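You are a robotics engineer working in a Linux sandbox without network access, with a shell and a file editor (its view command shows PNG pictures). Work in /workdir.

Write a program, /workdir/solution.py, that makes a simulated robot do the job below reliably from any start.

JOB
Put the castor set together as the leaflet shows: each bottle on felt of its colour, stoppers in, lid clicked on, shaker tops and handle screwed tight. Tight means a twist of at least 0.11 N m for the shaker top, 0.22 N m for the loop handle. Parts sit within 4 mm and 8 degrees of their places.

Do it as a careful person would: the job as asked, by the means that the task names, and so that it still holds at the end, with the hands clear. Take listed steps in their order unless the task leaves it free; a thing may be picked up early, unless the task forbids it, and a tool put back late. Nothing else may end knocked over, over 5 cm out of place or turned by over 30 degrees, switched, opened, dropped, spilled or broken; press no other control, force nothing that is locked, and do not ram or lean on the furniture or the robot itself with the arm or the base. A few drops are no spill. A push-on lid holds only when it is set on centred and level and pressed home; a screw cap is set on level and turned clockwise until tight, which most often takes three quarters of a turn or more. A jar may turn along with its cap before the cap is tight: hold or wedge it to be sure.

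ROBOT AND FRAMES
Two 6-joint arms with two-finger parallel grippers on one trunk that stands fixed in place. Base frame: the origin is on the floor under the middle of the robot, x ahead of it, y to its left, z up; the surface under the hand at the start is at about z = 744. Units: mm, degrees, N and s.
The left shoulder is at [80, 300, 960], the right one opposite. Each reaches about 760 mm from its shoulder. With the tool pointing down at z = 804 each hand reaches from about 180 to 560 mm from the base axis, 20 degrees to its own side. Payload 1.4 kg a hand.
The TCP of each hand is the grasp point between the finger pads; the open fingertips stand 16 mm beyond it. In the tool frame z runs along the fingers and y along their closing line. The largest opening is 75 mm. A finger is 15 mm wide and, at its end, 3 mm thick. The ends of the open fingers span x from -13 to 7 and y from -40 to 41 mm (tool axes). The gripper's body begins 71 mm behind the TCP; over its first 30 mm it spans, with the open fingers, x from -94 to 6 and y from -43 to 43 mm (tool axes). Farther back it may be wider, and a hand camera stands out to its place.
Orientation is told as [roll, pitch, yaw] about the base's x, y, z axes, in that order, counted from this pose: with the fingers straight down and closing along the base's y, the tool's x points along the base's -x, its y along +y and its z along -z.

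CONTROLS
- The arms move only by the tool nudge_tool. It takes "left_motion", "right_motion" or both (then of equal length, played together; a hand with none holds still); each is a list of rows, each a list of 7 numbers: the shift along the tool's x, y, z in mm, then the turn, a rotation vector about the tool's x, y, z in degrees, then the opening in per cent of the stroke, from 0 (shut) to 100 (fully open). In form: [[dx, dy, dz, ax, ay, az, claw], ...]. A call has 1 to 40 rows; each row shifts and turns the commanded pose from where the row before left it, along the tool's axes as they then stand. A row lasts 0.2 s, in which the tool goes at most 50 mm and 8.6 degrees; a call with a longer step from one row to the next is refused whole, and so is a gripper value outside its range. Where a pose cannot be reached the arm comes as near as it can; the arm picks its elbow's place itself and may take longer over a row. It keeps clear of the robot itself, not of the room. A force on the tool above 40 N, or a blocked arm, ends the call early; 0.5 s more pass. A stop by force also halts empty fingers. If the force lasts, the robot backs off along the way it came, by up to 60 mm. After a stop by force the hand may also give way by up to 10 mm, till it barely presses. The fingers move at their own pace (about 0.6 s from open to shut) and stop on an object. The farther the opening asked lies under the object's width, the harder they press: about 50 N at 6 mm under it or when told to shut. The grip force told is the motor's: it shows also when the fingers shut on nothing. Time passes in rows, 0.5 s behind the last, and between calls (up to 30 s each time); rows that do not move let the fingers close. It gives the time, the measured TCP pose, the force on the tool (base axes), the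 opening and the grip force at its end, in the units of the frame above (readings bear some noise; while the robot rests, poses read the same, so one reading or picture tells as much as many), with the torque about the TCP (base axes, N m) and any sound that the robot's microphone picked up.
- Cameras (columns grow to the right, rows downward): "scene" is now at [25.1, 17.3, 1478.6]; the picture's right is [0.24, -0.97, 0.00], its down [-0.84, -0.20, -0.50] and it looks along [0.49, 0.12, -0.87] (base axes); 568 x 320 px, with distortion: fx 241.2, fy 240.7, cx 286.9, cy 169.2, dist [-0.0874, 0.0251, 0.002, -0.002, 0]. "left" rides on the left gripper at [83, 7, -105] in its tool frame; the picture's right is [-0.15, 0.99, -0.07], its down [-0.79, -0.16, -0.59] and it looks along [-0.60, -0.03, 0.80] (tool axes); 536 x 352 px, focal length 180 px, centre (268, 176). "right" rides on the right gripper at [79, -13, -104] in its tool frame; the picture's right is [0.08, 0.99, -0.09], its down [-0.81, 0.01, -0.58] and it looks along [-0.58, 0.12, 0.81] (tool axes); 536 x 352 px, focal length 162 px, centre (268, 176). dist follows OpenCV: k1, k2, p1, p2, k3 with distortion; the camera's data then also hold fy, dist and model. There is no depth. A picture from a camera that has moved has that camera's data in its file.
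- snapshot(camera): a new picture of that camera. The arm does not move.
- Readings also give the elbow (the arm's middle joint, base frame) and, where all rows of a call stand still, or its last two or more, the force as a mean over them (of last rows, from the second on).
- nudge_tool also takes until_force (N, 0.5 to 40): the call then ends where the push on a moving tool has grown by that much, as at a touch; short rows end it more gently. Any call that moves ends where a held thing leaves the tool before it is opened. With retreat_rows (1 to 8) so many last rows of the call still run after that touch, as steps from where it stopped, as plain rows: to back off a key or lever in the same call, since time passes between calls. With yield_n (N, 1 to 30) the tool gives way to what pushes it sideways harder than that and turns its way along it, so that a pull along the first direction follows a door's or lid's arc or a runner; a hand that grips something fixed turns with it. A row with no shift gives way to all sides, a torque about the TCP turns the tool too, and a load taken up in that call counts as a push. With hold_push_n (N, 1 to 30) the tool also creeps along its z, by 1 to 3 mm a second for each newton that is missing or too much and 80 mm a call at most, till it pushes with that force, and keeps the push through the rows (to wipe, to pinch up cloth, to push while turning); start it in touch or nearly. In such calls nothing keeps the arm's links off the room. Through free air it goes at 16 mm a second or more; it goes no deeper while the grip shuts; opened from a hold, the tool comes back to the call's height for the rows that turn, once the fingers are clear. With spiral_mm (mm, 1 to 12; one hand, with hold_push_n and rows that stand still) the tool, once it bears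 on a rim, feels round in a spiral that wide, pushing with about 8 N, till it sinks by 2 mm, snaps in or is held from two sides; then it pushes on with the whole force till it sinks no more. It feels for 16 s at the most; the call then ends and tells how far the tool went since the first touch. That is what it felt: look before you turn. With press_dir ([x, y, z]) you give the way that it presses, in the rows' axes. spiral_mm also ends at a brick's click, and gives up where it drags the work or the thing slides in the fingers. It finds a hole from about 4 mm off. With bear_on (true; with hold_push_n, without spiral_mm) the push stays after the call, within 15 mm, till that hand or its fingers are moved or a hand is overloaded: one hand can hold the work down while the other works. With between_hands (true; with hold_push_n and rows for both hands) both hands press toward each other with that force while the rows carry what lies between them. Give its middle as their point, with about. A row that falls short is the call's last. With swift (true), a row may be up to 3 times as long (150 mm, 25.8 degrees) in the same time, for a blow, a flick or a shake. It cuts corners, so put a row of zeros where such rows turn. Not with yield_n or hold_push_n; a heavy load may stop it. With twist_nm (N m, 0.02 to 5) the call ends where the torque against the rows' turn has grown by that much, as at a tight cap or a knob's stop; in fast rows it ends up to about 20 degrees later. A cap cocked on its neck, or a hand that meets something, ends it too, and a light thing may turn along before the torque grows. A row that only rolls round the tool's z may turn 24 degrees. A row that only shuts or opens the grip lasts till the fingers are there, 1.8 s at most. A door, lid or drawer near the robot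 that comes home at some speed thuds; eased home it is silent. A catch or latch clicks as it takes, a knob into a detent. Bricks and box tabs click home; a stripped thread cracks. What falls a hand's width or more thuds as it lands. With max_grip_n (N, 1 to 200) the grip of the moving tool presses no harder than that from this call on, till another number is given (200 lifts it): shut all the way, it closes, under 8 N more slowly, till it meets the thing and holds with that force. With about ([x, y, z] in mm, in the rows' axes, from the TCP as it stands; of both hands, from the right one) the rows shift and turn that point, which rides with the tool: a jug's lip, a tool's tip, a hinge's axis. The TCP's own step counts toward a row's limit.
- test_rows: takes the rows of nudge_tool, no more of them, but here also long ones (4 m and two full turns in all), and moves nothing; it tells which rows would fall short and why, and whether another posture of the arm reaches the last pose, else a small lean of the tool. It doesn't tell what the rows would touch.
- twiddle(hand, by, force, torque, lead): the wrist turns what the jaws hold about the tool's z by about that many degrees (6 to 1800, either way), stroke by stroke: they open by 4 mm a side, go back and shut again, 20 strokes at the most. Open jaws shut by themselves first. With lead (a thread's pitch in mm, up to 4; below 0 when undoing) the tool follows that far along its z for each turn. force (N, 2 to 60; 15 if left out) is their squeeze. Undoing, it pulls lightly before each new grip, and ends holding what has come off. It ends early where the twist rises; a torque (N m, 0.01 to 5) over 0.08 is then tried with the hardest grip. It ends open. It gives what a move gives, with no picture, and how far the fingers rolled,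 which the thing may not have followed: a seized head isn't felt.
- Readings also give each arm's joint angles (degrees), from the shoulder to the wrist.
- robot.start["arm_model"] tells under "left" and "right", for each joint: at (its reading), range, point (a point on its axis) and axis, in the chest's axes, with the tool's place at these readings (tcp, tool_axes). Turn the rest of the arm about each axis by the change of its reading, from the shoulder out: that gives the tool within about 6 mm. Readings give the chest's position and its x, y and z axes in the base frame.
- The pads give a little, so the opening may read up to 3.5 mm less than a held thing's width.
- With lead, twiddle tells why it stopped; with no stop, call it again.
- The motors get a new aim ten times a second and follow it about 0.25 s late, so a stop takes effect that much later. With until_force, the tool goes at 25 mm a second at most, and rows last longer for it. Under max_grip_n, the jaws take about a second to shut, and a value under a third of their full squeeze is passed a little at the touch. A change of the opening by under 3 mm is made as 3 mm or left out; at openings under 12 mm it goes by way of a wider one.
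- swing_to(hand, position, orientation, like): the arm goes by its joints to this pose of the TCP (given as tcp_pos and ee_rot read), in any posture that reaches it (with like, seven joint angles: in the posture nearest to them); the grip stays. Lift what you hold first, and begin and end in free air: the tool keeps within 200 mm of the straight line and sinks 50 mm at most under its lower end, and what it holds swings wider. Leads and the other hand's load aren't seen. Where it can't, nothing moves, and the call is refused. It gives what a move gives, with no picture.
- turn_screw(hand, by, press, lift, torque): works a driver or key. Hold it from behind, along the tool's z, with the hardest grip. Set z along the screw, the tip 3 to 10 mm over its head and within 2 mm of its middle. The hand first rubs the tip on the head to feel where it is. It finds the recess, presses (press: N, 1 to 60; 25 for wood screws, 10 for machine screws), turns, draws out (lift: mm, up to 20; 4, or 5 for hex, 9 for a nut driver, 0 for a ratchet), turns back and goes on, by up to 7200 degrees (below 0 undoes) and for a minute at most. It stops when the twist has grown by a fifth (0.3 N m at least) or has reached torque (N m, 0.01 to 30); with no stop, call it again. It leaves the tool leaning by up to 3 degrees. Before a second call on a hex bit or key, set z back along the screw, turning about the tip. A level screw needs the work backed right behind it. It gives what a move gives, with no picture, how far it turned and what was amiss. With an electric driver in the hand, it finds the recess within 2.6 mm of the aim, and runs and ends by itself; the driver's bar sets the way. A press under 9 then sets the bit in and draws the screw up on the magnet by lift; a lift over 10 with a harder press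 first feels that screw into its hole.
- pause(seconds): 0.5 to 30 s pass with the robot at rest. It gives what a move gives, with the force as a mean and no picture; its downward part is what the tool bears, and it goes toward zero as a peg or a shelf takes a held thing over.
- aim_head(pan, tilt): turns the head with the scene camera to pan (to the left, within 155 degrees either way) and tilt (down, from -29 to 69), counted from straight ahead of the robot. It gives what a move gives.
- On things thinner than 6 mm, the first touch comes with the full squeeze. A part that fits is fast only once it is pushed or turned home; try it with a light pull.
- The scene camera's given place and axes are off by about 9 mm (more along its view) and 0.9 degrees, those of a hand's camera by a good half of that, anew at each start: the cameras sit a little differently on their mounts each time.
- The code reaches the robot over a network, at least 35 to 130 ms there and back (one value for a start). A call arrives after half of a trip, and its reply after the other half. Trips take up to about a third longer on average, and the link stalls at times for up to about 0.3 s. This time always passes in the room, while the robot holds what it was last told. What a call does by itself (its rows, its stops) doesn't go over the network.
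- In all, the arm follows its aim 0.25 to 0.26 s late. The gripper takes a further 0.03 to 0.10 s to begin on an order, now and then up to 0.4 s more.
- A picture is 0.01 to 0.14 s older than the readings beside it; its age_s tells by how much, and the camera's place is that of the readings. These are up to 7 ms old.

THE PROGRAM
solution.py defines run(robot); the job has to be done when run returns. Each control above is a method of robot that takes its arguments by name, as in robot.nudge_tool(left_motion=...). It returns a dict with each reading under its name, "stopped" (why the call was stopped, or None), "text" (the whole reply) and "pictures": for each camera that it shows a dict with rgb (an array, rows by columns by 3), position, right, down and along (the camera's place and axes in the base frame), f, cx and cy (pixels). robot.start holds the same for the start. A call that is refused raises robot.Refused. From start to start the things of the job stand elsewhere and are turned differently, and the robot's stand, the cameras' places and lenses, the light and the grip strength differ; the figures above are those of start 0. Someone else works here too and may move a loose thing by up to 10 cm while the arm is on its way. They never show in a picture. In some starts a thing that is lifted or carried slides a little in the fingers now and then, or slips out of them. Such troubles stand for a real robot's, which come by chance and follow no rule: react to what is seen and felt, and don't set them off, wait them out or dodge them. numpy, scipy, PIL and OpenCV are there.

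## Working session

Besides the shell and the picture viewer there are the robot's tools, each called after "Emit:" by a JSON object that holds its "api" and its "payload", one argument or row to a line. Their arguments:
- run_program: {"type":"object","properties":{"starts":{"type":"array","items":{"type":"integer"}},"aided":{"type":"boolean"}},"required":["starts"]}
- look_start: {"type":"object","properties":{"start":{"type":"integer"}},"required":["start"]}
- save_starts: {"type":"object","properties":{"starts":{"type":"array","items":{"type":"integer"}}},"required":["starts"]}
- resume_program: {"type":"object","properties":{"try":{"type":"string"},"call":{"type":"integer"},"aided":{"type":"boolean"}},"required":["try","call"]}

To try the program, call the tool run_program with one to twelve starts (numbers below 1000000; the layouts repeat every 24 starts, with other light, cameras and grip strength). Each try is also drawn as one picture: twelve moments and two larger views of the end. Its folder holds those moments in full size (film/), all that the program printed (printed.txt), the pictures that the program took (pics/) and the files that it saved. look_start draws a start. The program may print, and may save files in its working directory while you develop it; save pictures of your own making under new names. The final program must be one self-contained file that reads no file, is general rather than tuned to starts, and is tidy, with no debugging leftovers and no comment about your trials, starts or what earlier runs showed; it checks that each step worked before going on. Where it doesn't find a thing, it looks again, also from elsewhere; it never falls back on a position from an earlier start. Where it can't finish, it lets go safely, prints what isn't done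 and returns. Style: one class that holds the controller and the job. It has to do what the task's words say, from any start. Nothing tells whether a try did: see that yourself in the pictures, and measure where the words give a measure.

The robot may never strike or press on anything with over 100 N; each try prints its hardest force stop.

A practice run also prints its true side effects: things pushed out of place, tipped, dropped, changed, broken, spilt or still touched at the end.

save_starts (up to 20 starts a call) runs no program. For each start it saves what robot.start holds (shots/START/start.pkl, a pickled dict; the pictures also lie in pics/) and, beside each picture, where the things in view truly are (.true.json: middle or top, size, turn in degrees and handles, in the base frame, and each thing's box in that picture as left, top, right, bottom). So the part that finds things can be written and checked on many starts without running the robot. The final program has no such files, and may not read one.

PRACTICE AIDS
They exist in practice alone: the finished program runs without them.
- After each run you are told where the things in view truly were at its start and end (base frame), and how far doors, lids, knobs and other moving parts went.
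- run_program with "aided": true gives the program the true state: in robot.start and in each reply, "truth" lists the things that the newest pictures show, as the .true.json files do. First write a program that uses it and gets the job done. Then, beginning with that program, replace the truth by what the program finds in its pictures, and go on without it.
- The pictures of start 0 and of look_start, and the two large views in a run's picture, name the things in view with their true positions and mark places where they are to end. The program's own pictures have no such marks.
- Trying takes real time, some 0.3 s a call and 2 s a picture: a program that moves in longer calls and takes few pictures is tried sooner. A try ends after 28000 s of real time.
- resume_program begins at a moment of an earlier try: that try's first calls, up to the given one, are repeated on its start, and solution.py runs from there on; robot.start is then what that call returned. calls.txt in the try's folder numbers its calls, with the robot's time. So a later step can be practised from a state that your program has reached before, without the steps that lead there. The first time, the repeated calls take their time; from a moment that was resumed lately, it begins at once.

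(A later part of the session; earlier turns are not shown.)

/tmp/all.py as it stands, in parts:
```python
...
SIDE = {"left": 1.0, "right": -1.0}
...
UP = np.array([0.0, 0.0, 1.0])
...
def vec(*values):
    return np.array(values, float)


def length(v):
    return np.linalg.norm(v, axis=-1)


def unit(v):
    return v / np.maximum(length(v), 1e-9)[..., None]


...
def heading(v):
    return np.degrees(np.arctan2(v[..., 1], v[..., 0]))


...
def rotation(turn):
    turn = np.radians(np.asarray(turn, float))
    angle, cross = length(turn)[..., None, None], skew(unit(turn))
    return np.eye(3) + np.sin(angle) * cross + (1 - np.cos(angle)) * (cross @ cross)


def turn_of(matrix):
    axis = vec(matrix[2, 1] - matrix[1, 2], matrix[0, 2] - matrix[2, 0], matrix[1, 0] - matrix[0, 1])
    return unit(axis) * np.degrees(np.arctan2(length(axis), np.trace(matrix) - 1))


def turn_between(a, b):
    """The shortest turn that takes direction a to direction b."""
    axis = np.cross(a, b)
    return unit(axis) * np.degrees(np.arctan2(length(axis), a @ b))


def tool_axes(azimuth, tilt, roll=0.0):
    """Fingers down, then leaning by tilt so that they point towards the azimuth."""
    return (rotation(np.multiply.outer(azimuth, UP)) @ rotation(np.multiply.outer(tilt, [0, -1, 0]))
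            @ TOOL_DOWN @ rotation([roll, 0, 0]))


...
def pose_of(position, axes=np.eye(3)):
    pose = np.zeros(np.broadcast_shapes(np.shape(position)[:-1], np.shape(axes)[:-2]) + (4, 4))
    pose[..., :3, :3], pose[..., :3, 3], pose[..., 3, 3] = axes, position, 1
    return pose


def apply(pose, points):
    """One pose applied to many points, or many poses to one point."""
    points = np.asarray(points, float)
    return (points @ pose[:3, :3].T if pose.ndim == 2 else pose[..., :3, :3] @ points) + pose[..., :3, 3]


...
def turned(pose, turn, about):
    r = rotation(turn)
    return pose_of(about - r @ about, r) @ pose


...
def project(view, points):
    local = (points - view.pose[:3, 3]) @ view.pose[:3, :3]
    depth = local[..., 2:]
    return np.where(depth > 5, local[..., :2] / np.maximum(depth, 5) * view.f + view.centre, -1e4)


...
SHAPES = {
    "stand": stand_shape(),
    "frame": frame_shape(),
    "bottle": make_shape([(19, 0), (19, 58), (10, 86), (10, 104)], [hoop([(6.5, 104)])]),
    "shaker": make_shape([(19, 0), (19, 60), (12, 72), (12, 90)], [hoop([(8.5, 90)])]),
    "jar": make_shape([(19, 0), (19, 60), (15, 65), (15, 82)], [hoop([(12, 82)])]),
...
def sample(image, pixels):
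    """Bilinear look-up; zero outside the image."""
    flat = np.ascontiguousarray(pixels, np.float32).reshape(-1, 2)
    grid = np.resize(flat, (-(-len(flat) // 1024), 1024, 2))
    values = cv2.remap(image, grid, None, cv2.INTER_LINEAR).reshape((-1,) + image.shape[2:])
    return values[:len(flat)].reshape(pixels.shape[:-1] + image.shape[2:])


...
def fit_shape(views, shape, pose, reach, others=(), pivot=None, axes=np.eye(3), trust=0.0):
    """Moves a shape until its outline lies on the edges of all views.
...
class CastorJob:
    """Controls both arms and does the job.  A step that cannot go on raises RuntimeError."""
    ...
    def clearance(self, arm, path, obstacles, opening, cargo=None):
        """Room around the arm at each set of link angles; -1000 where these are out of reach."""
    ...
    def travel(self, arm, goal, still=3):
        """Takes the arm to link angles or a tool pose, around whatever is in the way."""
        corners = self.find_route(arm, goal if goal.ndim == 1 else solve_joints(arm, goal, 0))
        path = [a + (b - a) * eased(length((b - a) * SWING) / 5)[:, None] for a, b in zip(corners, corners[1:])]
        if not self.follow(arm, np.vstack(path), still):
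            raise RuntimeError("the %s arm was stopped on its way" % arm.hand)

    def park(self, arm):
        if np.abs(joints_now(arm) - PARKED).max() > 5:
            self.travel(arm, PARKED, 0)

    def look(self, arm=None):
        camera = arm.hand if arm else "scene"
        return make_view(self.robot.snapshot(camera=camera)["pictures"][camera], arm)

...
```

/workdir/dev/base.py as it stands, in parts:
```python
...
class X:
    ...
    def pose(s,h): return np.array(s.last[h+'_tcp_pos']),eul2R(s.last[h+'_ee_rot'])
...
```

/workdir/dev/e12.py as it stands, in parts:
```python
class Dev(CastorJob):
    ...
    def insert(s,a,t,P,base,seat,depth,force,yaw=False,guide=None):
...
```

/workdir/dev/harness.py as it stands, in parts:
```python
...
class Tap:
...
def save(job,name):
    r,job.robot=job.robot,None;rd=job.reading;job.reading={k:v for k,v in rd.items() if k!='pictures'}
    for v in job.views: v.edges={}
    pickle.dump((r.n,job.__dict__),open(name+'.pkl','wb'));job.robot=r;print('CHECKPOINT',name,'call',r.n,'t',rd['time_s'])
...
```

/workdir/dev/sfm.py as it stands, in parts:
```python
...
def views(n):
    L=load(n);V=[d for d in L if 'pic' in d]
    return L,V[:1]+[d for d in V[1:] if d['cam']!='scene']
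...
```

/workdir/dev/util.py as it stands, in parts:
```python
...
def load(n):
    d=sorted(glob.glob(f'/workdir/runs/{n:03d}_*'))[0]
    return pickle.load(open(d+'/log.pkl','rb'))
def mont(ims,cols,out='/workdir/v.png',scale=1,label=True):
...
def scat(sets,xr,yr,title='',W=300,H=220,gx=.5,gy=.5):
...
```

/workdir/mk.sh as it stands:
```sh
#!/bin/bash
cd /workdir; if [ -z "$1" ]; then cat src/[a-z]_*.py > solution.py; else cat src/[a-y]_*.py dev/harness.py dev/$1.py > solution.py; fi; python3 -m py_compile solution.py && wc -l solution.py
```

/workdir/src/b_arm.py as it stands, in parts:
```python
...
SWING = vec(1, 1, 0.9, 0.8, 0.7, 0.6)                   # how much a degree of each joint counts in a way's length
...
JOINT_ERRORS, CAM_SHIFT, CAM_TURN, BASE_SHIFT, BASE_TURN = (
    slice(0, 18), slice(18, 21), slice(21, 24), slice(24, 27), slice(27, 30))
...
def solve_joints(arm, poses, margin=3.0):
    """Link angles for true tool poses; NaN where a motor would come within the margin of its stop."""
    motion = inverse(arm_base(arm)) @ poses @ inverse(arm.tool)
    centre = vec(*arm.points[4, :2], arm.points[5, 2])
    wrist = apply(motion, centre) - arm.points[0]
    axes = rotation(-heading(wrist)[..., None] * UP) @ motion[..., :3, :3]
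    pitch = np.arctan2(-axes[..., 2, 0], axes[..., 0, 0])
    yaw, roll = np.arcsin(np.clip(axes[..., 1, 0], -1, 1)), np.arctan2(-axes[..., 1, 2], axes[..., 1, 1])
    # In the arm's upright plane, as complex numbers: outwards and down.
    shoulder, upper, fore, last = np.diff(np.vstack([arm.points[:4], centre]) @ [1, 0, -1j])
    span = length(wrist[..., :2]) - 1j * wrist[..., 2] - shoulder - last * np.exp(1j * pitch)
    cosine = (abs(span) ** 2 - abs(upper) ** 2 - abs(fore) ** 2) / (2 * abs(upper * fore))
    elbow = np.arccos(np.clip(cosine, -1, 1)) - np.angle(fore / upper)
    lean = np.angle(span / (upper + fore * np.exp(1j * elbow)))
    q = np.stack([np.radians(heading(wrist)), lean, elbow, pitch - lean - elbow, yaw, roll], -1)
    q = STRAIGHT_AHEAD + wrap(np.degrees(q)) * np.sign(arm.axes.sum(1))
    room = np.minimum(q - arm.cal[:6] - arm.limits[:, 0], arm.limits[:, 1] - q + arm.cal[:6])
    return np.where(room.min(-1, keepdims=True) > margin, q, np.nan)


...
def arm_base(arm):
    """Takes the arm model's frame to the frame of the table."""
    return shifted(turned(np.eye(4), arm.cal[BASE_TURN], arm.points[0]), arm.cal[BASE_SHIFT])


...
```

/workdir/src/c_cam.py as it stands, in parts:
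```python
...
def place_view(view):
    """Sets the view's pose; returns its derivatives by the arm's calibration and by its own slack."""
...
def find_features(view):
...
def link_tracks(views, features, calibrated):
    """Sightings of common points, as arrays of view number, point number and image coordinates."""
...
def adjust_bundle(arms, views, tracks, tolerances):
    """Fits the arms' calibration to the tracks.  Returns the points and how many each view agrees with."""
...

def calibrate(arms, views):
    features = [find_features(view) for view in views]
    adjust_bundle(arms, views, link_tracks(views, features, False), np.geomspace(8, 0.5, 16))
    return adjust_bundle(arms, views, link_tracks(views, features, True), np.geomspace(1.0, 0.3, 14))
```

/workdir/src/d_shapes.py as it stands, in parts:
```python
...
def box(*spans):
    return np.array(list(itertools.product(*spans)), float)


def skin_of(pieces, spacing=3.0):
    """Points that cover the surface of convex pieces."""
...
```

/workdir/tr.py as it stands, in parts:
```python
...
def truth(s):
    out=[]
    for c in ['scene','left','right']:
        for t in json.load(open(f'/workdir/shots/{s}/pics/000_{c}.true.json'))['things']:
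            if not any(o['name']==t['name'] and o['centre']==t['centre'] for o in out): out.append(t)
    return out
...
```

View /workdir/v.png

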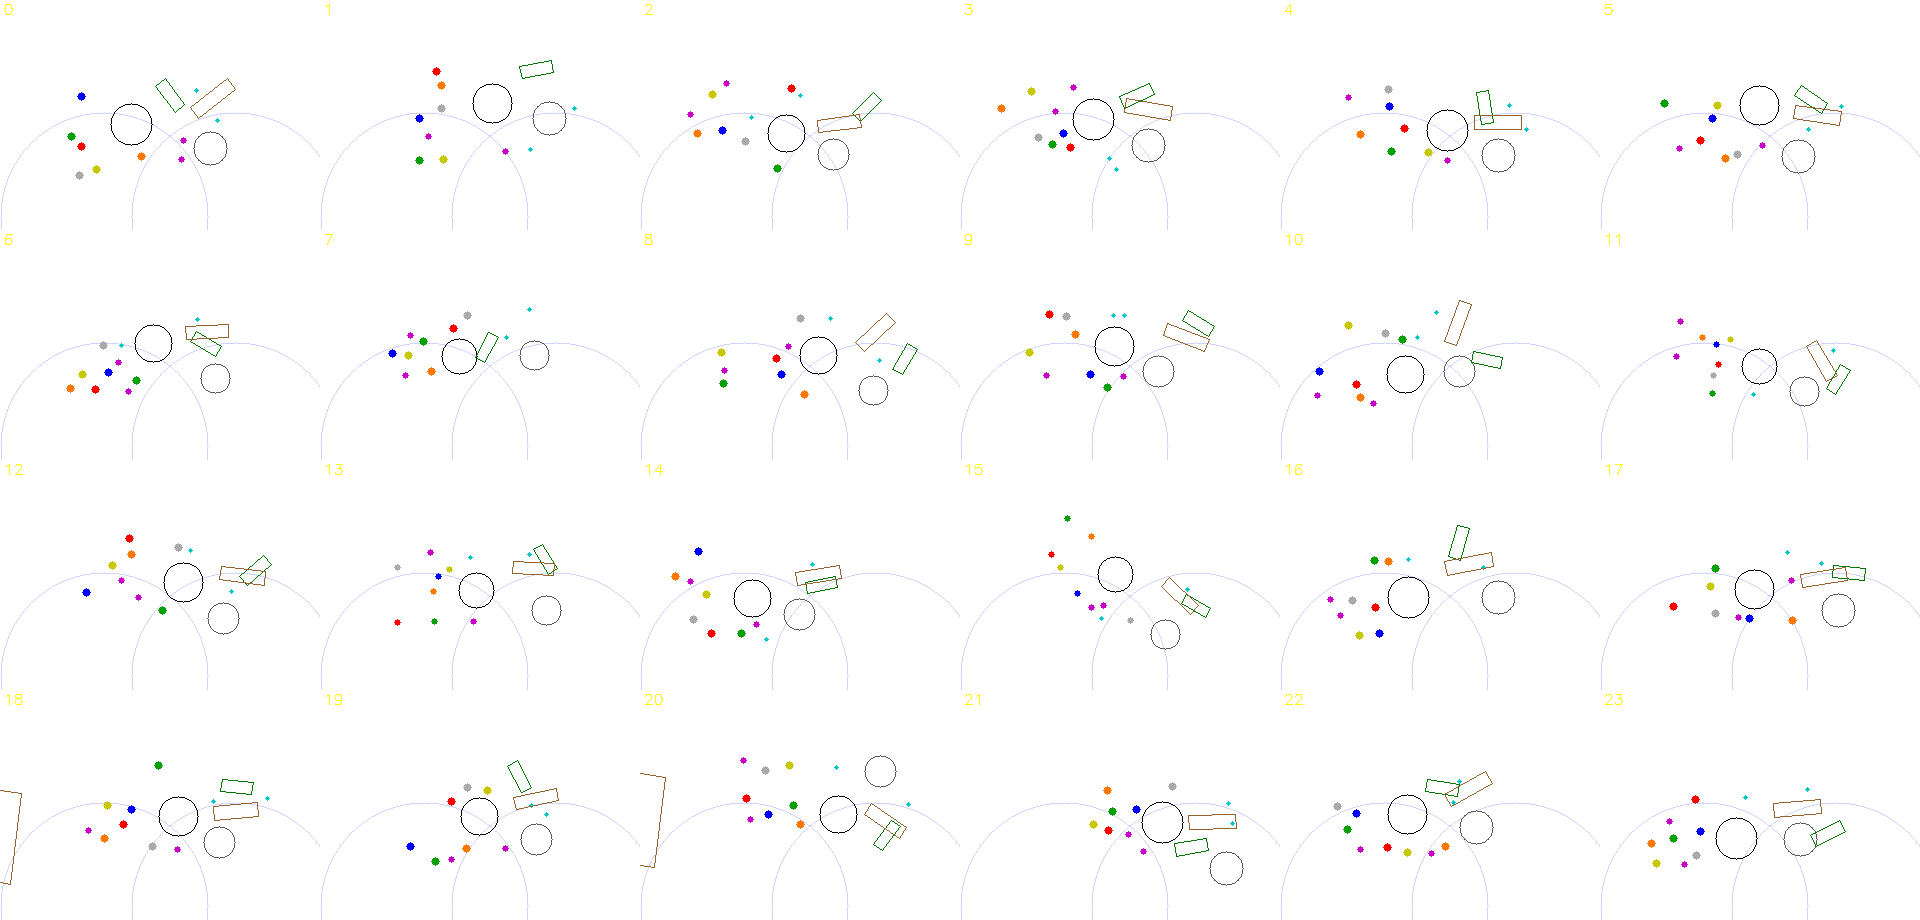

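```bash
cd /workdir/dev && cat > a22.py <<'E'
from lib import *
n,d=pickle.load(open('/workdir/runs/011_start0/cal.pkl','rb'));W=d['W'];print(len(W))
m=(W[:,2]>700)&(W[:,0]<1100)&(abs(W[:,1])<900);W=W[m];t=abs(W[:,2]-744)<8
a=scat([(-W[t,1],W[t,0]),(-W[~t,1],W[~t,0])],(-900,900),(0,1100),W=720,H=440,gx=100,gy=100)
b=scat([(W[:,0],W[:,2])],(0,1100),(700,1100),W=720,H=440,gx=100,gy=100)
V=d['views'];print(t.sum())
mont([a,b,cv2.resize(V[5].rgb[::-1,::-1],(670,440)),cv2.resize(V[30].rgb[::-1,::-1],(670,440))],2)
E
export OPENBLAS_NUM_THREADS=1; python3 a22.py
```

```text
1037
161
```

View /workdir/v.png

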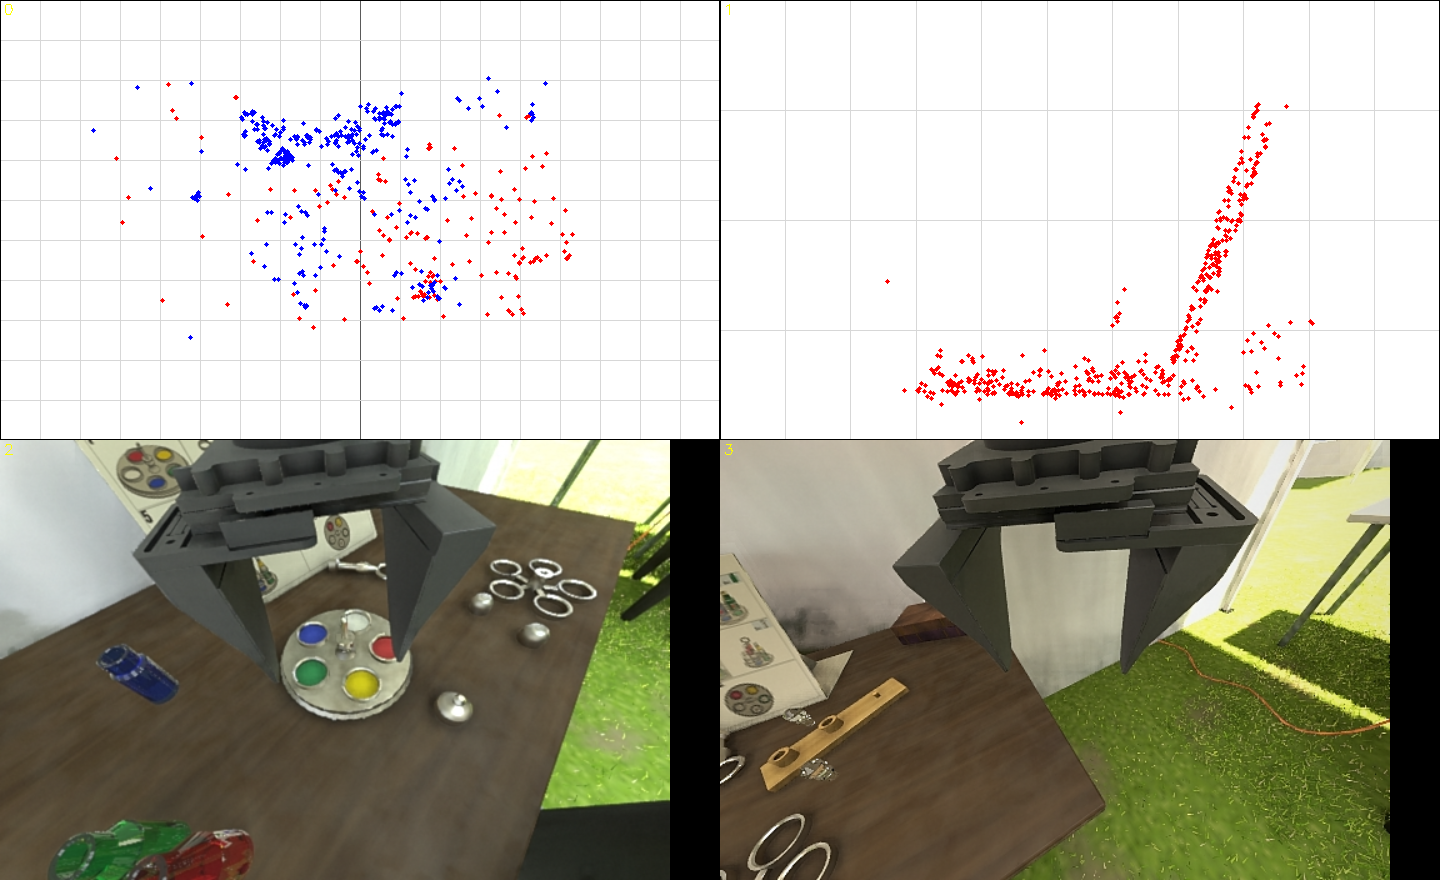

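```bash
cd /workdir && df -h . | tail -1 && du -sh runs && rm -f dev/v10.pkl && python3 - <<'E'
import re
p='src/c_cam.py';s=open(p).read()
s=s[:s.index('def calibrate(')]+'''def calibrate(arms, views, first_time):
    """Calibrates the arms from the views; returns the points that several of them show."""
    features = [find_features(view) for view in views]
    if first_time:
        adjust_bundle(arms, views, link_tracks(views, features, False), np.geomspace(8, 0.5, 16))
    return adjust_bundle(arms, views, link_tracks(views, features, True), np.geomspace(1.0, 0.3, 14))


def fit_plane(points, tolerance):
    """The upward normal of the plane that holds most of the points, and those points."""
    if len(points) < 8:
        raise RuntimeError("the table and the leaflet were not seen")
    a, b, c = points[np.random.default_rng(0).integers(len(points), size=(3, 3000))]
    normals = unit(np.cross(b - a, c - a))
    near = np.abs(normals @ points.T - (normals * a).sum(1)[:, None]) < tolerance * length(normals)[:, None]
    points = points[near[near.sum(1).argmax()]]
    normal = np.linalg.svd(points - points.mean(0), full_matrices=False)[2][2]
    return normal * np.sign(normal[2]), points


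'''
open(p,'w').write(s)
p='src/b_arm.py';s=open(p).read()
s=s.replace("lean = np.angle(span / (upper + fore * np.exp(1j * elbow)))","lean = np.angle(span) - np.angle(upper + fore * np.exp(1j * elbow))")
open(p,'w').write(s)
E
mv src/n_hand.py src/p_hand.py
cat > src/n_survey.py <<'E'
    # ------------------------------------------------------------ looking around

    def tour(self, arm, count, forward, sideways, tilts, allowed=lambda tip: True):
        """Takes pictures from varied poses above everything that stands on the table."""
        side, obstacles, draw = SIDE[arm.hand], self.obstacles(arm), self.random.uniform
        tips = draw(*np.transpose([forward, sideways, (915, 1000)]), (300, 3)) * [1, side, 1]
        poses = [pose_of(tip, tool_axes(heading(tip - arm.points[0]) - 8 * side + draw(-60, 60), draw(*tilts), draw(-25, 25)))
                 for tip in tips]
        stops = solve_joints(arm, np.array(poses), 6)
        stops = list(stops[(self.clearance(arm, stops, obstacles, arm.claw) > 40) & [allowed(tip) for tip in tips]][:count])
        while stops:
            self.travel(arm, stops.pop(length((np.array(stops) - arm.motors) * SWING).argmin()))
            self.views.append(self.look(arm))
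        self.park(arm)

    def survey(self):
        """Calibrates the arms, first from close by, and finds the table and the leaflet."""
        arms = list(self.arms.values())
        for arm in arms:
            self.park(arm)
        for arm in arms:
            self.tour(arm, 15, (290, 460), (-50, 380), (-20, 30))
        points, n1 = calibrate(arms, self.views, True)
        foot, front = self.find_leaflet(points)
        for arm in arms:
            self.tour(arm, 8, (480, 680), (-50, 460), (0, 45), lambda tip: (tip - foot) @ front > 30)
        points, n2 = calibrate(arms, self.views, False)
        self.n = n1, n2
        return self.level_table(points)

    def find_leaflet(self, points):
        """Adds the leaflet to the scenery; returns the middle of its foot and the way it faces."""
        x, y, z = points.T
        normal, face = fit_plane(points[(x > 450) & (x < 1100) & (abs(y) < 650) & (abs(z - self.table - 170) < 120)], 4)
        across = unit(np.cross(UP, normal))
        slope = np.cross(normal, across)
        ends = np.percentile(face @ across, [1, 99])
        foot = face.mean(0) + across * (ends.mean() - face.mean(0) @ across)
        foot -= slope * (foot[2] - self.table) / slope[2]
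        half = max(np.ptp(ends) / 2 + 20, LEAFLET[0] - np.ptp(ends) / 2)
        self.leaflet = foot + box((-half, half), (-10, LEAFLET[1]), (-4, 0)) @ np.array([across, slope, normal])
        self.scenery = np.vstack([self.scenery, skin_of([self.leaflet], 5)])
        return foot, unit(normal * [1, 1, 0])

    def level_table(self, points):
        """Turns the frame of reference until the table is level in it; returns the points in the new frame."""
        x, y, z = points.T
        normal, top = fit_plane(points[(x > 150) & (x < 900) & (abs(y) < 650) & (abs(z - self.table) < 30)], 1.2)
        change = turned(np.eye(4), turn_between(normal, UP), top.mean(0))
        for arm in self.arms.values():
            base = change @ arm_base(arm)
            arm.cal[BASE_TURN], arm.cal[BASE_SHIFT] = turn_of(base[:3, :3]), apply(base, arm.points[0]) - arm.points[0]
        for view in self.views:
            place_view(view)
        self.table = top[:, 2].mean()
        print("table", self.table, turn_between(normal, UP), len(top))
        return apply(change, points)

E
sed -i 's/^SEATS = /LEAFLET = (420, 290)\nSEATS = /' src/d_shapes.py
cat > dev/e13.py <<'E'
def run(robot):
    s=CastorJob(Tap(robot));t0=time.time();c0=time.process_time();T={}
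    s.W=s.survey();s.views.append(s.look());print(s.n[1].tolist(),time.time()-t0,time.process_time()-c0,t0%10000,s.leaflet[[0,4]]);save(s,'cal')
E
./mk.sh e13
```

```text
/dev/vda        252G  3.4G   78G   5% /
1.3G	runs
1119 solution.py
```

Emit:
{"api": "run_program", "payload": {
  "starts": [1,3,10,15],
  "aided": true
}}

```text
start 1: the program ran to its end; ended at 195 s after 99 calls; force stops 0; side effects: none; picture: runs/020_start1/film.png
truly, at the start (base frame, mm): castor stand middle [584.0, -10.0, 790.0], turned -17.0 degrees; bottle frame middle [514.0, -273.0, 761.0], turned -74.0 degrees; red vinegar bottle middle [729.0, 247.0, 801.0], turned 9.0 degrees; yellow oil bottle middle [324.0, 214.0, 801.0], turned 44.0 degrees; green pepper shaker middle [322.0, 326.0, 794.0], turned -20.0 degrees; white salt shaker middle [561.0, 222.0, 794.0], turned 68.0 degrees; blue mustard jar middle [512.0, 325.0, 790.0], turned -105.0 degrees; glass stopper middle [371.0, -184.0, 769.0], turned 2.0 degrees; glass stopper middle [560.0, -387.0, 769.0], turned 85.0 degrees; shaker top middle [432.0, 283.0, 758.0], turned -23.0 degrees; shaker top middle [363.0, -73.0, 758.0], turned -168.0 degrees; mustard lid middle [663.0, 224.0, 764.0], turned 117.0 degrees; loop handle middle [738.0, -215.0, 757.0], turned 11.0 degrees
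truly, at the end (base frame, mm): castor stand middle [584.0, -10.0, 790.0], turned -17.0 degrees; bottle frame middle [514.0, -273.0, 761.0], turned -74.0 degrees; red vinegar bottle middle [729.0, 247.0, 801.0], turned 9.0 degrees; yellow oil bottle middle [324.0, 214.0, 801.0], turned 44.0 degrees; green pepper shaker middle [322.0, 326.0, 794.0], turned -20.0 degrees; white salt shaker middle [561.0, 222.0, 794.0], turned 68.0 degrees; blue mustard jar middle [512.0, 325.0, 790.0], turned -105.0 degrees; glass stopper middle [371.0, -184.0, 769.0], turned 2.0 degrees; glass stopper middle [560.0, -387.0, 769.0], turned 85.0 degrees; shaker top middle [432.0, 283.0, 758.0], turned -23.0 degrees; shaker top middle [363.0, -73.0, 758.0], turned -168.0 degrees; mustard lid middle [663.0, 224.0, 764.0], turned 117.0 degrees; loop handle middle [738.0, -215.0, 757.0], turned 11.0 degrees
table 759.114665894113 [ 0.7  3.8 -0. ] 48
[148, 107, 156, 121, 108, 112, 115, 94, 193, 208, 95, 146, 110, 74, 100, 254, 161, 115, 116, 105, 144, 201, 100, 154, 156, 88, 78, 40, 116, 53, 160, 143, 60, 61, 99, 45, 34, 96, 147, 134, 130, 60, 64, 108, 80, 59] 140.64826226234436 18.664226231999997 5069.703816175461 [[ 720.5  137.6  733.3]
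 [ 854.7 -291.1  733.3]]
CHECKPOINT cal call 99 t 186.3

start 3: the program ran to its end; ended at 196 s after 99 calls; force stops 0; side effects: none; picture: runs/020_start3/film.png
truly, at the start (base frame, mm): castor stand middle [509.0, 167.0, 781.0], turned -101.0 degrees; bottle frame middle [390.0, -85.0, 752.0], turned 139.0 degrees; red vinegar bottle middle [379.0, 275.0, 793.0], turned -110.0 degrees; yellow oil bottle middle [637.0, 454.0, 793.0], turned -109.0 degrees; green pepper shaker middle [394.0, 355.0, 785.0], turned -13.0 degrees; white salt shaker middle [424.0, 423.0, 785.0], turned 150.0 degrees; blue mustard jar middle [445.0, 306.0, 781.0], turned 27.0 degrees; glass stopper middle [330.0, 96.0, 760.0], turned 165.0 degrees; glass stopper middle [278.0, 63.0, 760.0], turned 62.0 degrees; shaker top middle [543.0, 341.0, 749.0], turned -11.0 degrees; shaker top middle [657.0, 260.0, 749.0], turned 102.0 degrees; mustard lid middle [559.0, 590.0, 754.0], turned -172.0 degrees; loop handle middle [617.0, -33.0, 750.0], turned -156.0 degrees; stopper holder middle [554.0, -85.0, 752.0], turned -99.0 degrees
truly, at the end (base frame, mm): castor stand middle [509.0, 167.0, 781.0], turned -101.0 degrees; bottle frame middle [390.0, -85.0, 752.0], turned 139.0 degrees; red vinegar bottle middle [379.0, 275.0, 793.0], turned -110.0 degrees; yellow oil bottle middle [637.0, 454.0, 793.0], turned -109.0 degrees; green pepper shaker middle [394.0, 355.0, 785.0], turned -13.0 degrees; white salt shaker middle [424.0, 423.0, 785.0], turned 150.0 degrees; blue mustard jar middle [445.0, 306.0, 781.0], turned 27.0 degrees; glass stopper middle [330.0, 96.0, 760.0], turned 165.0 degrees; glass stopper middle [278.0, 63.0, 760.0], turned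 62.0 degrees; shaker top middle [543.0, 341.0, 749.0], turned -11.0 degrees; shaker top middle [657.0, 260.0, 749.0], turned 102.0 degrees; mustard lid middle [559.0, 590.0, 754.0], turned -172.0 degrees; loop handle middle [617.0, -33.0, 750.0], turned -156.0 degrees
table 751.5634196330068 [-1.   1.6  0. ] 39
[32, 123, 39, 82, 83, 69, 65, 88, 142, 180, 25, 80, 57, 101, 54, 77, 23, 92, 76, 60, 60, 53, 24, 25, 25, 41, 39, 16, 30, 48, 100, 108, 68, 95, 151, 72, 91, 84, 12, 64, 55, 71, 71, 39, 66, 46] 142.10448145866394 16.953348325 5068.413052082062 [[808.5 404.6 733.4]
 [700.  -25.1 733.4]]
CHECKPOINT cal call 99 t 188.0

start 10: the program ran to its end; ended at 192 s after 99 calls; force stops 0; side effects: none; picture: runs/020_start10/film.png
truly, at the start (base frame, mm): castor stand middle [394.0, 204.0, 781.0], turned -165.0 degrees; bottle frame middle [405.0, -44.0, 754.0], turned -79.0 degrees; red vinegar bottle middle [347.0, 432.0, 792.0], turned -154.0 degrees; yellow oil bottle middle [619.0, 469.0, 792.0], turned 7.0 degrees; green pepper shaker middle [554.0, 220.0, 785.0], turned 61.0 degrees; white salt shaker middle [581.0, 296.0, 785.0], turned 42.0 degrees; blue mustard jar middle [408.0, 601.0, 781.0], turned -81.0 degrees; glass stopper middle [565.0, 150.0, 762.0], turned -106.0 degrees; glass stopper middle [678.0, 62.0, 762.0], turned -78.0 degrees; shaker top middle [262.0, 352.0, 752.0], turned 164.0 degrees; shaker top middle [298.0, 608.0, 752.0], turned 88.0 degrees; mustard lid middle [288.0, 413.0, 756.0], turned 46.0 degrees; loop handle middle [460.0, -170.0, 750.0], turned -13.0 degrees; stopper holder middle [631.0, -38.0, 754.0], turned -20.0 degrees
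truly, at the end (base frame, mm): castor stand middle [394.0, 204.0, 781.0], turned -165.0 degrees; bottle frame middle [405.0, -44.0, 754.0], turned -79.0 degrees; red vinegar bottle middle [347.0, 432.0, 792.0], turned -154.0 degrees; yellow oil bottle middle [619.0, 469.0, 792.0], turned 7.0 degrees; green pepper shaker middle [554.0, 220.0, 785.0], turned 61.0 degrees; white salt shaker middle [581.0, 296.0, 785.0], turned 42.0 degrees; blue mustard jar middle [408.0, 601.0, 781.0], turned -81.0 degrees; glass stopper middle [565.0, 150.0, 762.0], turned -106.0 degrees; glass stopper middle [678.0, 62.0, 762.0], turned -78.0 degrees; shaker top middle [262.0, 352.0, 752.0], turned 164.0 degrees; shaker top middle [298.0, 608.0, 752.0], turned 88.0 degrees; mustard lid middle [288.0, 413.0, 756.0], turned 46.0 degrees; loop handle middle [460.0, -170.0, 750.0], turned -13.0 degrees
table 757.1110203463473 [-2.   1.4  0. ] 26
[61, 72, 87, 34, 39, 63, 56, 58, 98, 142, 41, 41, 29, 82, 46, 90, 37, 51, 90, 97, 108, 55, 71, 50, 57, 40, 19, 90, 30, 26, 45, 39, 45, 65, 42, 68, 52, 59, 21, 64, 51, 49, 44, 42, 106, 65] 136.65670919418335 13.371369592 5069.703635931015 [[611.9 436.6 733.3]
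 [724.6 -22.6 733.3]]
CHECKPOINT cal call 99 t 185.7

start 15: the program ran to its end; ended at 186 s after 99 calls; force stops 0; side effects: none; picture: runs/020_start15/film.png
truly, at the start (base frame, mm): castor stand middle [533.0, 67.0, 771.0], turned -132.0 degrees; bottle frame middle [254.0, -164.0, 746.0], turned 8.0 degrees; red vinegar bottle middle [622.0, 363.0, 781.0], turned -143.0 degrees; yellow oil bottle middle [565.0, 318.0, 781.0], turned -124.0 degrees; green pepper shaker middle [791.0, 286.0, 775.0], turned 47.0 degrees; white salt shaker middle [322.0, -1.0, 775.0], turned -117.0 degrees; blue mustard jar middle [444.0, 242.0, 771.0], turned 51.0 degrees; glass stopper middle [331.0, 130.0, 753.0], turned 61.0 degrees; glass stopper middle [463.0, -263.0, 753.0], turned -66.0 degrees; shaker top middle [390.0, 124.0, 744.0], turned -139.0 degrees; shaker top middle [378.0, 176.0, 744.0], turned -164.0 degrees; mustard lid middle [708.0, 176.0, 748.0], turned -14.0 degrees; loop handle middle [385.0, -304.0, 753.0], turned -30.0 degrees; stopper holder middle [432.0, -231.0, 746.0], turned -134.0 degrees
truly, at the end (base frame, mm): castor stand middle [533.0, 67.0, 771.0], turned -132.0 degrees; bottle frame middle [254.0, -164.0, 746.0], turned 8.0 degrees; red vinegar bottle middle [622.0, 363.0, 781.0], turned -143.0 degrees; yellow oil bottle middle [565.0, 318.0, 781.0], turned -124.0 degrees; green pepper shaker middle [791.0, 286.0, 775.0], turned 47.0 degrees; white salt shaker middle [322.0, -1.0, 775.0], turned -117.0 degrees; blue mustard jar middle [444.0, 242.0, 771.0], turned 51.0 degrees; glass stopper middle [331.0, 130.0, 753.0], turned 61.0 degrees; glass stopper middle [463.0, -263.0, 753.0], turned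 -66.0 degrees; shaker top middle [390.0, 124.0, 744.0], turned -139.0 degrees; shaker top middle [378.0, 176.0, 744.0], turned -164.0 degrees; mustard lid middle [708.0, 176.0, 748.0], turned -14.0 degrees; loop handle middle [385.0, -304.0, 753.0], turned -30.0 degrees
table 732.1394232727652 [-0.5 -0.8  0. ] 44
[57, 40, 52, 110, 110, 55, 90, 55, 55, 43, 31, 74, 54, 46, 46, 89, 81, 53, 73, 66, 46, 91, 42, 60, 70, 57, 23, 63, 114, 98, 106, 129, 38, 63, 83, 26, 6, 88, 93, 55, 64, 86, 110, 57, 70, 45] 133.6925094127655 13.844781509999999 5069.640931844711 [[ 817.9  152.5  733.4]
 [ 567.7 -261.2  733.4]]
CHECKPOINT cal call 99 t 179.1
```

```bash
cd /workdir/dev && cat >> lib.py <<'E'
sys.path.insert(0,'/workdir');from tr import truth
NAMES={'castor stand':'stand','bottle frame':'frame','red vinegar bottle':'red','yellow oil bottle':'yellow','green pepper shaker':'green','white salt shaker':'white','blue mustard jar':'blue','glass stopper':'stopper','shaker top':'top','mustard lid':'lid','loop handle':'handle','stopper holder':'holder'}
KIND=dict(red='bottle',yellow='bottle',green='shaker',white='shaker',blue='jar')
def job(path,name='cal'):
    n,d=pickle.load(open(glob.glob(f'/workdir/runs/{path}/{name}.pkl')[-1],'rb'));s=CastorJob.__new__(CastorJob);s.__dict__=d;return s
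E
cat > a23.py <<'E'
from lib import *
ims=[]
for k in (1,3,10,15):
    s=job(f'020_start{k}');T=truth(k);arms=list(s.arms.values());W,n=calibrate(arms,s.views[:-1],False)
    st=[t for t in T if t['name']=='castor stand'][0];sc=st['size'][0]/180;tb=st['foot_top_z'][0];A=[];B=[];D=[]
    for t in T:
        n=NAMES.get(t['name']);kk=KIND.get(n,n)
        if kk not in SHAPES or kk in('handle','frame'): continue
        o=vec(*t['centre'][:2],t['foot_top_z'][0]);vs=[v for v in s.views[:-1] if length(v.pose[:3,3]-o)<480]
        f=fit_shape(vs,SHAPES[kk],pose_of(o,rotation(UP*(t['yaw']+54))*sc),[12,12,12,0,0,4*(kk in('stand','frame'))])
        g=[fit_shape([v for v in vs if v.arm is a],SHAPES[kk],f.pose,[3,3,3]) for a in arms]
        print(k,n,len(vs),f.step[:3].round(1),round(f.score,2),(g[0].step-g[1].step)[:3].round(1) if min(x.count for x in g)>200 else '')
        if f.score>.25: A.append(f.pose[:3,3]);B.append(o)
    A=np.array(A);B=np.array(B);r=Rotation.align_vectors(B-B.mean(0),A-A.mean(0))[0];print(r.as_rotvec(degrees=True),(r.apply(A-A.mean(0))+B.mean(0)-B).std(0),'scale',A.std(0)[:2]/B.std(0)[:2])
    W=r.apply(W-A.mean(0))+B.mean(0);ims+=[scat([(W[:,1],W[:,2]-tb)],(-600,700),(-20,60),W=536,H=352,gx=100,gy=10),s.views[8].rgb[::-1,::-1],s.views[20].rgb[::-1,::-1]]
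mont(ims,3,scale=.8)
E
export OPENBLAS_NUM_THREADS=1; time python3 a23.py
```

```text
1 stand 30 [1.6 0.6 1.7] 0.52 [ 1.2  0.5 -0.8]
1 red 10 [ 6.  -0.5 -0.3] 0.4 
1 yellow 33 [ 3.4  1.6 -0.9] 0.35 [ 1.  -0.3  0.3]
1 green 24 [ 3.2  1.2 -1.6] 0.43 
1 white 27 [3.1 0.1 1.3] 0.63 [ 1.4  1.2 -1.9]
1 blue 24 [3.4 0.4 0.5] 0.45 [ 0.2 -2.9  0.5]
1 stopper 32 [2.4 0.5 2.4] 0.39 [ 0.2  1.5 -0.5]
1 stopper 19 [1.  1.  5.1] 0.39 
1 top 28 [3.3 0.2 0.9] 0.56 [ 1.2 -1.2 -2.5]
1 top 39 [1.8 1.3 1.8] 0.54 [ 0.6  0.9 -0.4]
1 lid 15 [3.2 0.1 1.9] 0.46 [ 1.3  2.2 -0.6]
[0.37 0.23 0.22] [0.88 0.37 0.78] scale [1. 1.]
3 stand 30 [3.9 1.  1. ] 0.52 [ 0.   0.1 -0.4]
3 red 28 [ 4.2  3.  -3.4] 0.38 [ 0.1 -1.9  1. ]
3 yellow 9 [11.3 -1.2 -3.8] 0.32 
3 green 22 [ 5.2  3.1 -4.6] 0.34 
3 white 17 [ 5.1  1.4 -2.2] 0.63 
3 blue 23 [ 4.1  2.2 -2. ] 0.36 
3 stopper 41 [ 3.   1.8 -0.6] 0.21 [ 0.   0.7 -0.4]
3 stopper 41 [ 3.   1.7 -0.6] 0.23 [0.1 2.2 1.9]
3 top 17 [4.6 0.  1. ] 0.5 
3 top 12 [ 5.4 -0.7  3. ] 0.5 
3 lid 7 [ 6.8 -0.4 -2.2] 0.53 
[0.69 0.9  0.72] [1.77 0.5  1.54] scale [1.01 1.  ]
10 stand 32 [1.9 2.5 4.1] 0.56 [ 0.3  0.2 -0.3]
10 red 19 [1.4 0.5 5.4] 0.3 
10 yellow 9 [2.8 1.3 3.6] 0.35 
10 green 26 [2.  2.7 4.2] 0.4 [-0.3 -2.2  0.9]
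10 white 21 [0.6 2.1 4.7] 0.59 [-0.1 -1.4 -0.5]
10 blue 10 [ 1.9 12.  -2.1] 0.58 
10 stopper 26 [1.7 2.4 5.2] 0.34 [ 0.1 -0.4  0.4]
10 stopper 13 [1.7 2.3 4.9] 0.31 [-0.8  0.4  0.8]
10 top 23 [2.6 2.1 2. ] 0.49 
10 top 11 [0. 0. 0.] 0.0 
10 lid 20 [1.3 1.4 3.1] 0.6 
[0.5  0.06 0.06] [0.59 3.1  1.52] scale [1.   1.01]
15 stand 33 [-0.8  0.4 -0.9] 0.55 [ 0.7 -0.1 -1. ]
15 red 12 [-0.2 -1.  -0.6] 0.4 
15 yellow 21 [ 0.1 -0.9 -0.3] 0.48 [-0.4 -1.6 -0.4]
15 green 4 [ 1.7 -0.5 -3.7] 0.51 
15 white 41 [-0.4 -0.1  1. ] 0.64 [0.6 0.8 0.1]
15 blue 30 [-0.  -0.2  0.9] 0.53 [1.3 0.1 0.1]
15 stopper 40 [-0.5 -0.1  2.8] 0.43 [ 0.7  1.1 -0.2]
15 stopper 26 [-0.9 -1.3 -1.8] 0.5 
15 top 40 [-1.  -0.   1.7] 0.52 [ 0.4  0.5 -1. ]
15 top 34 [-1.9  0.1  2.3] 0.49 [ 0.6  0.4 -1. ]
15 lid 13 [-0.4 -0.3 -3.1] 0.49 [ 0.1 -0.9 -0.2]
[-0.33 -0.87  0.1 ] [0.77 0.48 0.32] scale [1. 1.]
real	1m10.966s
user	1m14.381s
sys	0m2.006s
```

View /workdir/v.png

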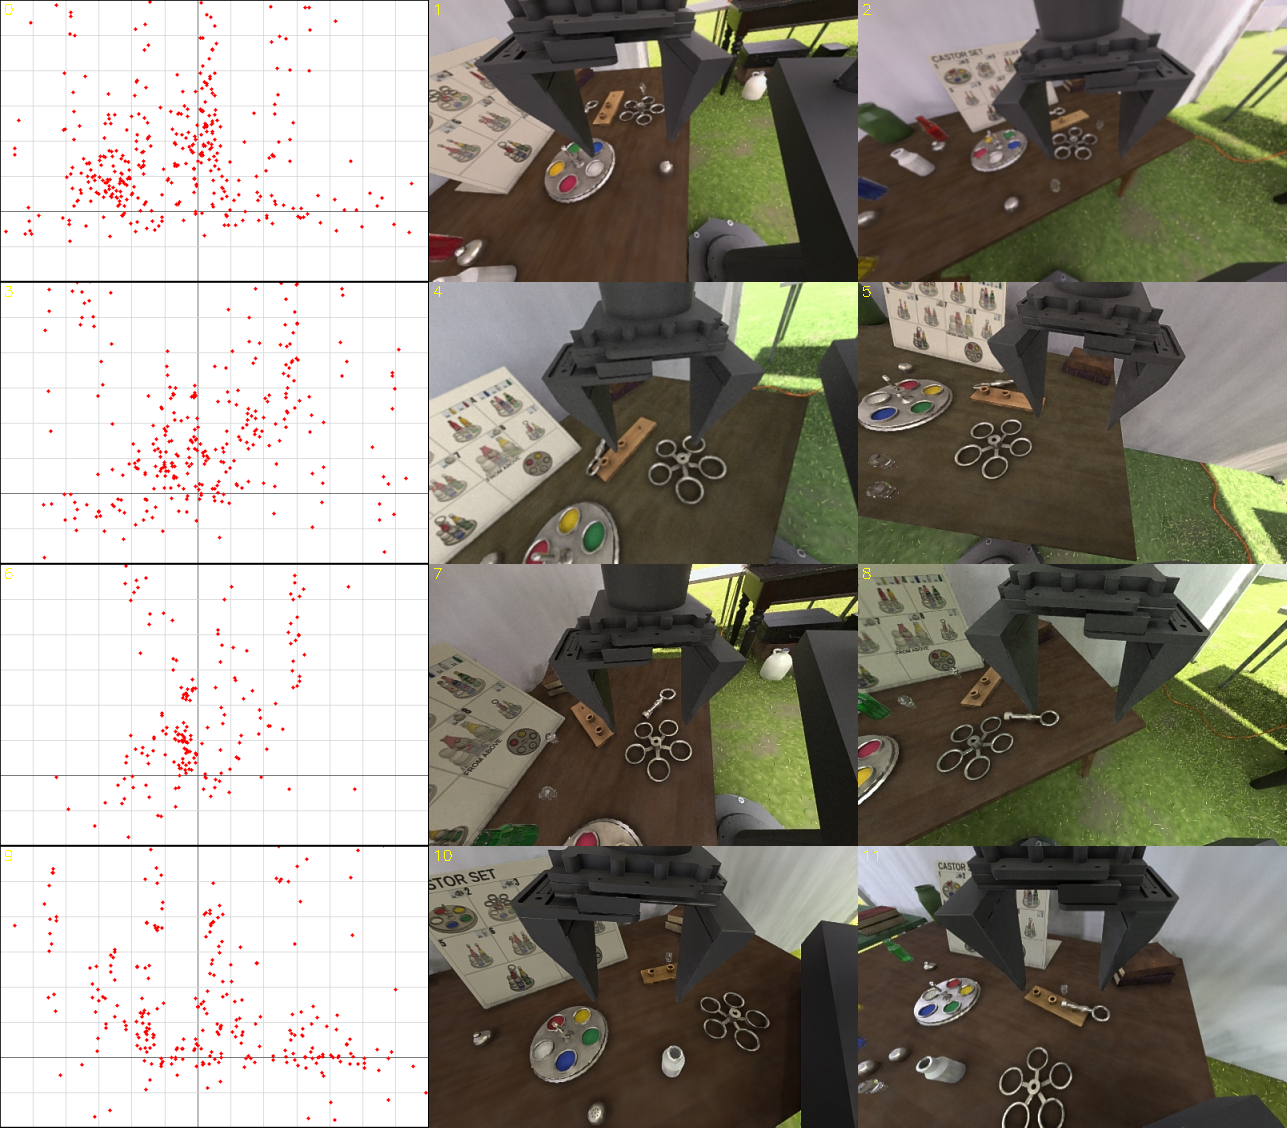

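```bash
cd /workdir/dev && cat > a24.py <<'E'
from lib import *
from scipy.optimize import minimize
def grain(view,a,b):
    grey=np.sqrt(view.rgb.astype(np.float32).mean(2));d=cv2.GaussianBlur(grey,(0,0),a)-cv2.GaussianBlur(grey,(0,0),b)
    return d/np.sqrt(cv2.GaussianBlur(d*d,(0,0),1.5*b)+1e-4)*cv2.erode(view.clear,np.ones((9,9)))
for k,ref in ((1,(.37,.23)),(3,(.69,.9)),(10,(.3,.1)),(15,(-.33,-.87))):
  s=job(f'020_start{k}');arms=list(s.arms.values());V=s.views[:-1];W,n=calibrate(arms,V,False)
  for ab in ((1,3),(1.5,5)):
    G=[grain(v,*ab) for v in V];xy=box(np.arange(240,760,7.),np.arange(-450,560,7.));t0=time.time()
    def agree(p):
        P=np.c_[xy,p[0]+(xy-[480,50])@p[1:]/300];S=np.array([sample(g,project(v,P)) for g,v in zip(G,V)])
        return -((S.sum(0)**2-(S*S).sum(0))/((S!=0).sum(0)+5)).mean()
    zs=np.arange(720,770,2.5);c=[agree(vec(z,0,0)) for z in zs];p=vec(zs[np.argmin(c)],0,0)
    r=minimize(agree,p,method='Nelder-Mead',options=dict(initial_simplex=p+3*np.eye(4,3),xatol=.15));print(k,ab,r.x[0].round(1),np.degrees([-r.x[2]/300,r.x[1]/300]),ref,r.fun.round(2),r.nfev,round(time.time()-t0,1),[t['foot_top_z'][0] for t in truth(k)][0],-np.array(c)[::2].round(1))
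E
export OPENBLAS_NUM_THREADS=1; time python3 a24.py
```

```text
1 (1, 3) 749.3 [0.84 1.9 ] (0.37, 0.23) -5.12 72 3.7 746.0 [0.9 1.1 1.5 2.1 3.  4.2 4.5 4.1 3.6 3.1]
1 (1.5, 5) 750.4 [0.53 2.72] (0.37, 0.23) -6.01 90 3.0 746.0 [1.4 1.8 2.2 2.8 3.7 4.7 5.2 5.3 5.  4.4]
3 (1, 3) 744.4 [ 0.15 -0.46] (0.69, 0.9) -4.29 81 3.9 737.0 [1.5 2.  2.8 3.7 4.1 4.3 3.9 3.3 2.7 2.1]
3 (1.5, 5) 749.1 [-0.86  0.68] (0.69, 0.9) -6.04 74 3.4 737.0 [2.4 3.1 3.9 4.8 5.4 5.8 5.7 5.1 4.4 3.6]
10 (1, 3) 744.7 [-0.26  0.17] (0.3, 0.1) -3.34 70 3.4 740.0 [0.8 1.1 1.6 2.2 3.  3.3 3.2 2.8 2.  1.3]
10 (1.5, 5) 753.6 [-1.34  0.04] (0.3, 0.1) -4.7 107 4.8 740.0 [1.6 2.  2.6 3.2 3.8 4.3 4.6 4.3 3.5 2.6]
15 (1, 3) 732.9 [-0.3  -0.78] (-0.33, -0.87) -4.93 56 2.9 733.0 [2.1 3.3 4.6 4.6 3.5 2.5 1.9 1.4 1.  0.8]
15 (1.5, 5) 735.5 [ 0.1  -0.64] (-0.33, -0.87) -5.37 54 3.0 733.0 [3.  4.  4.9 5.3 5.  4.2 3.4 2.7 2.1 1.7]
real	1m9.739s
user	1m12.839s
sys	0m2.059s
```

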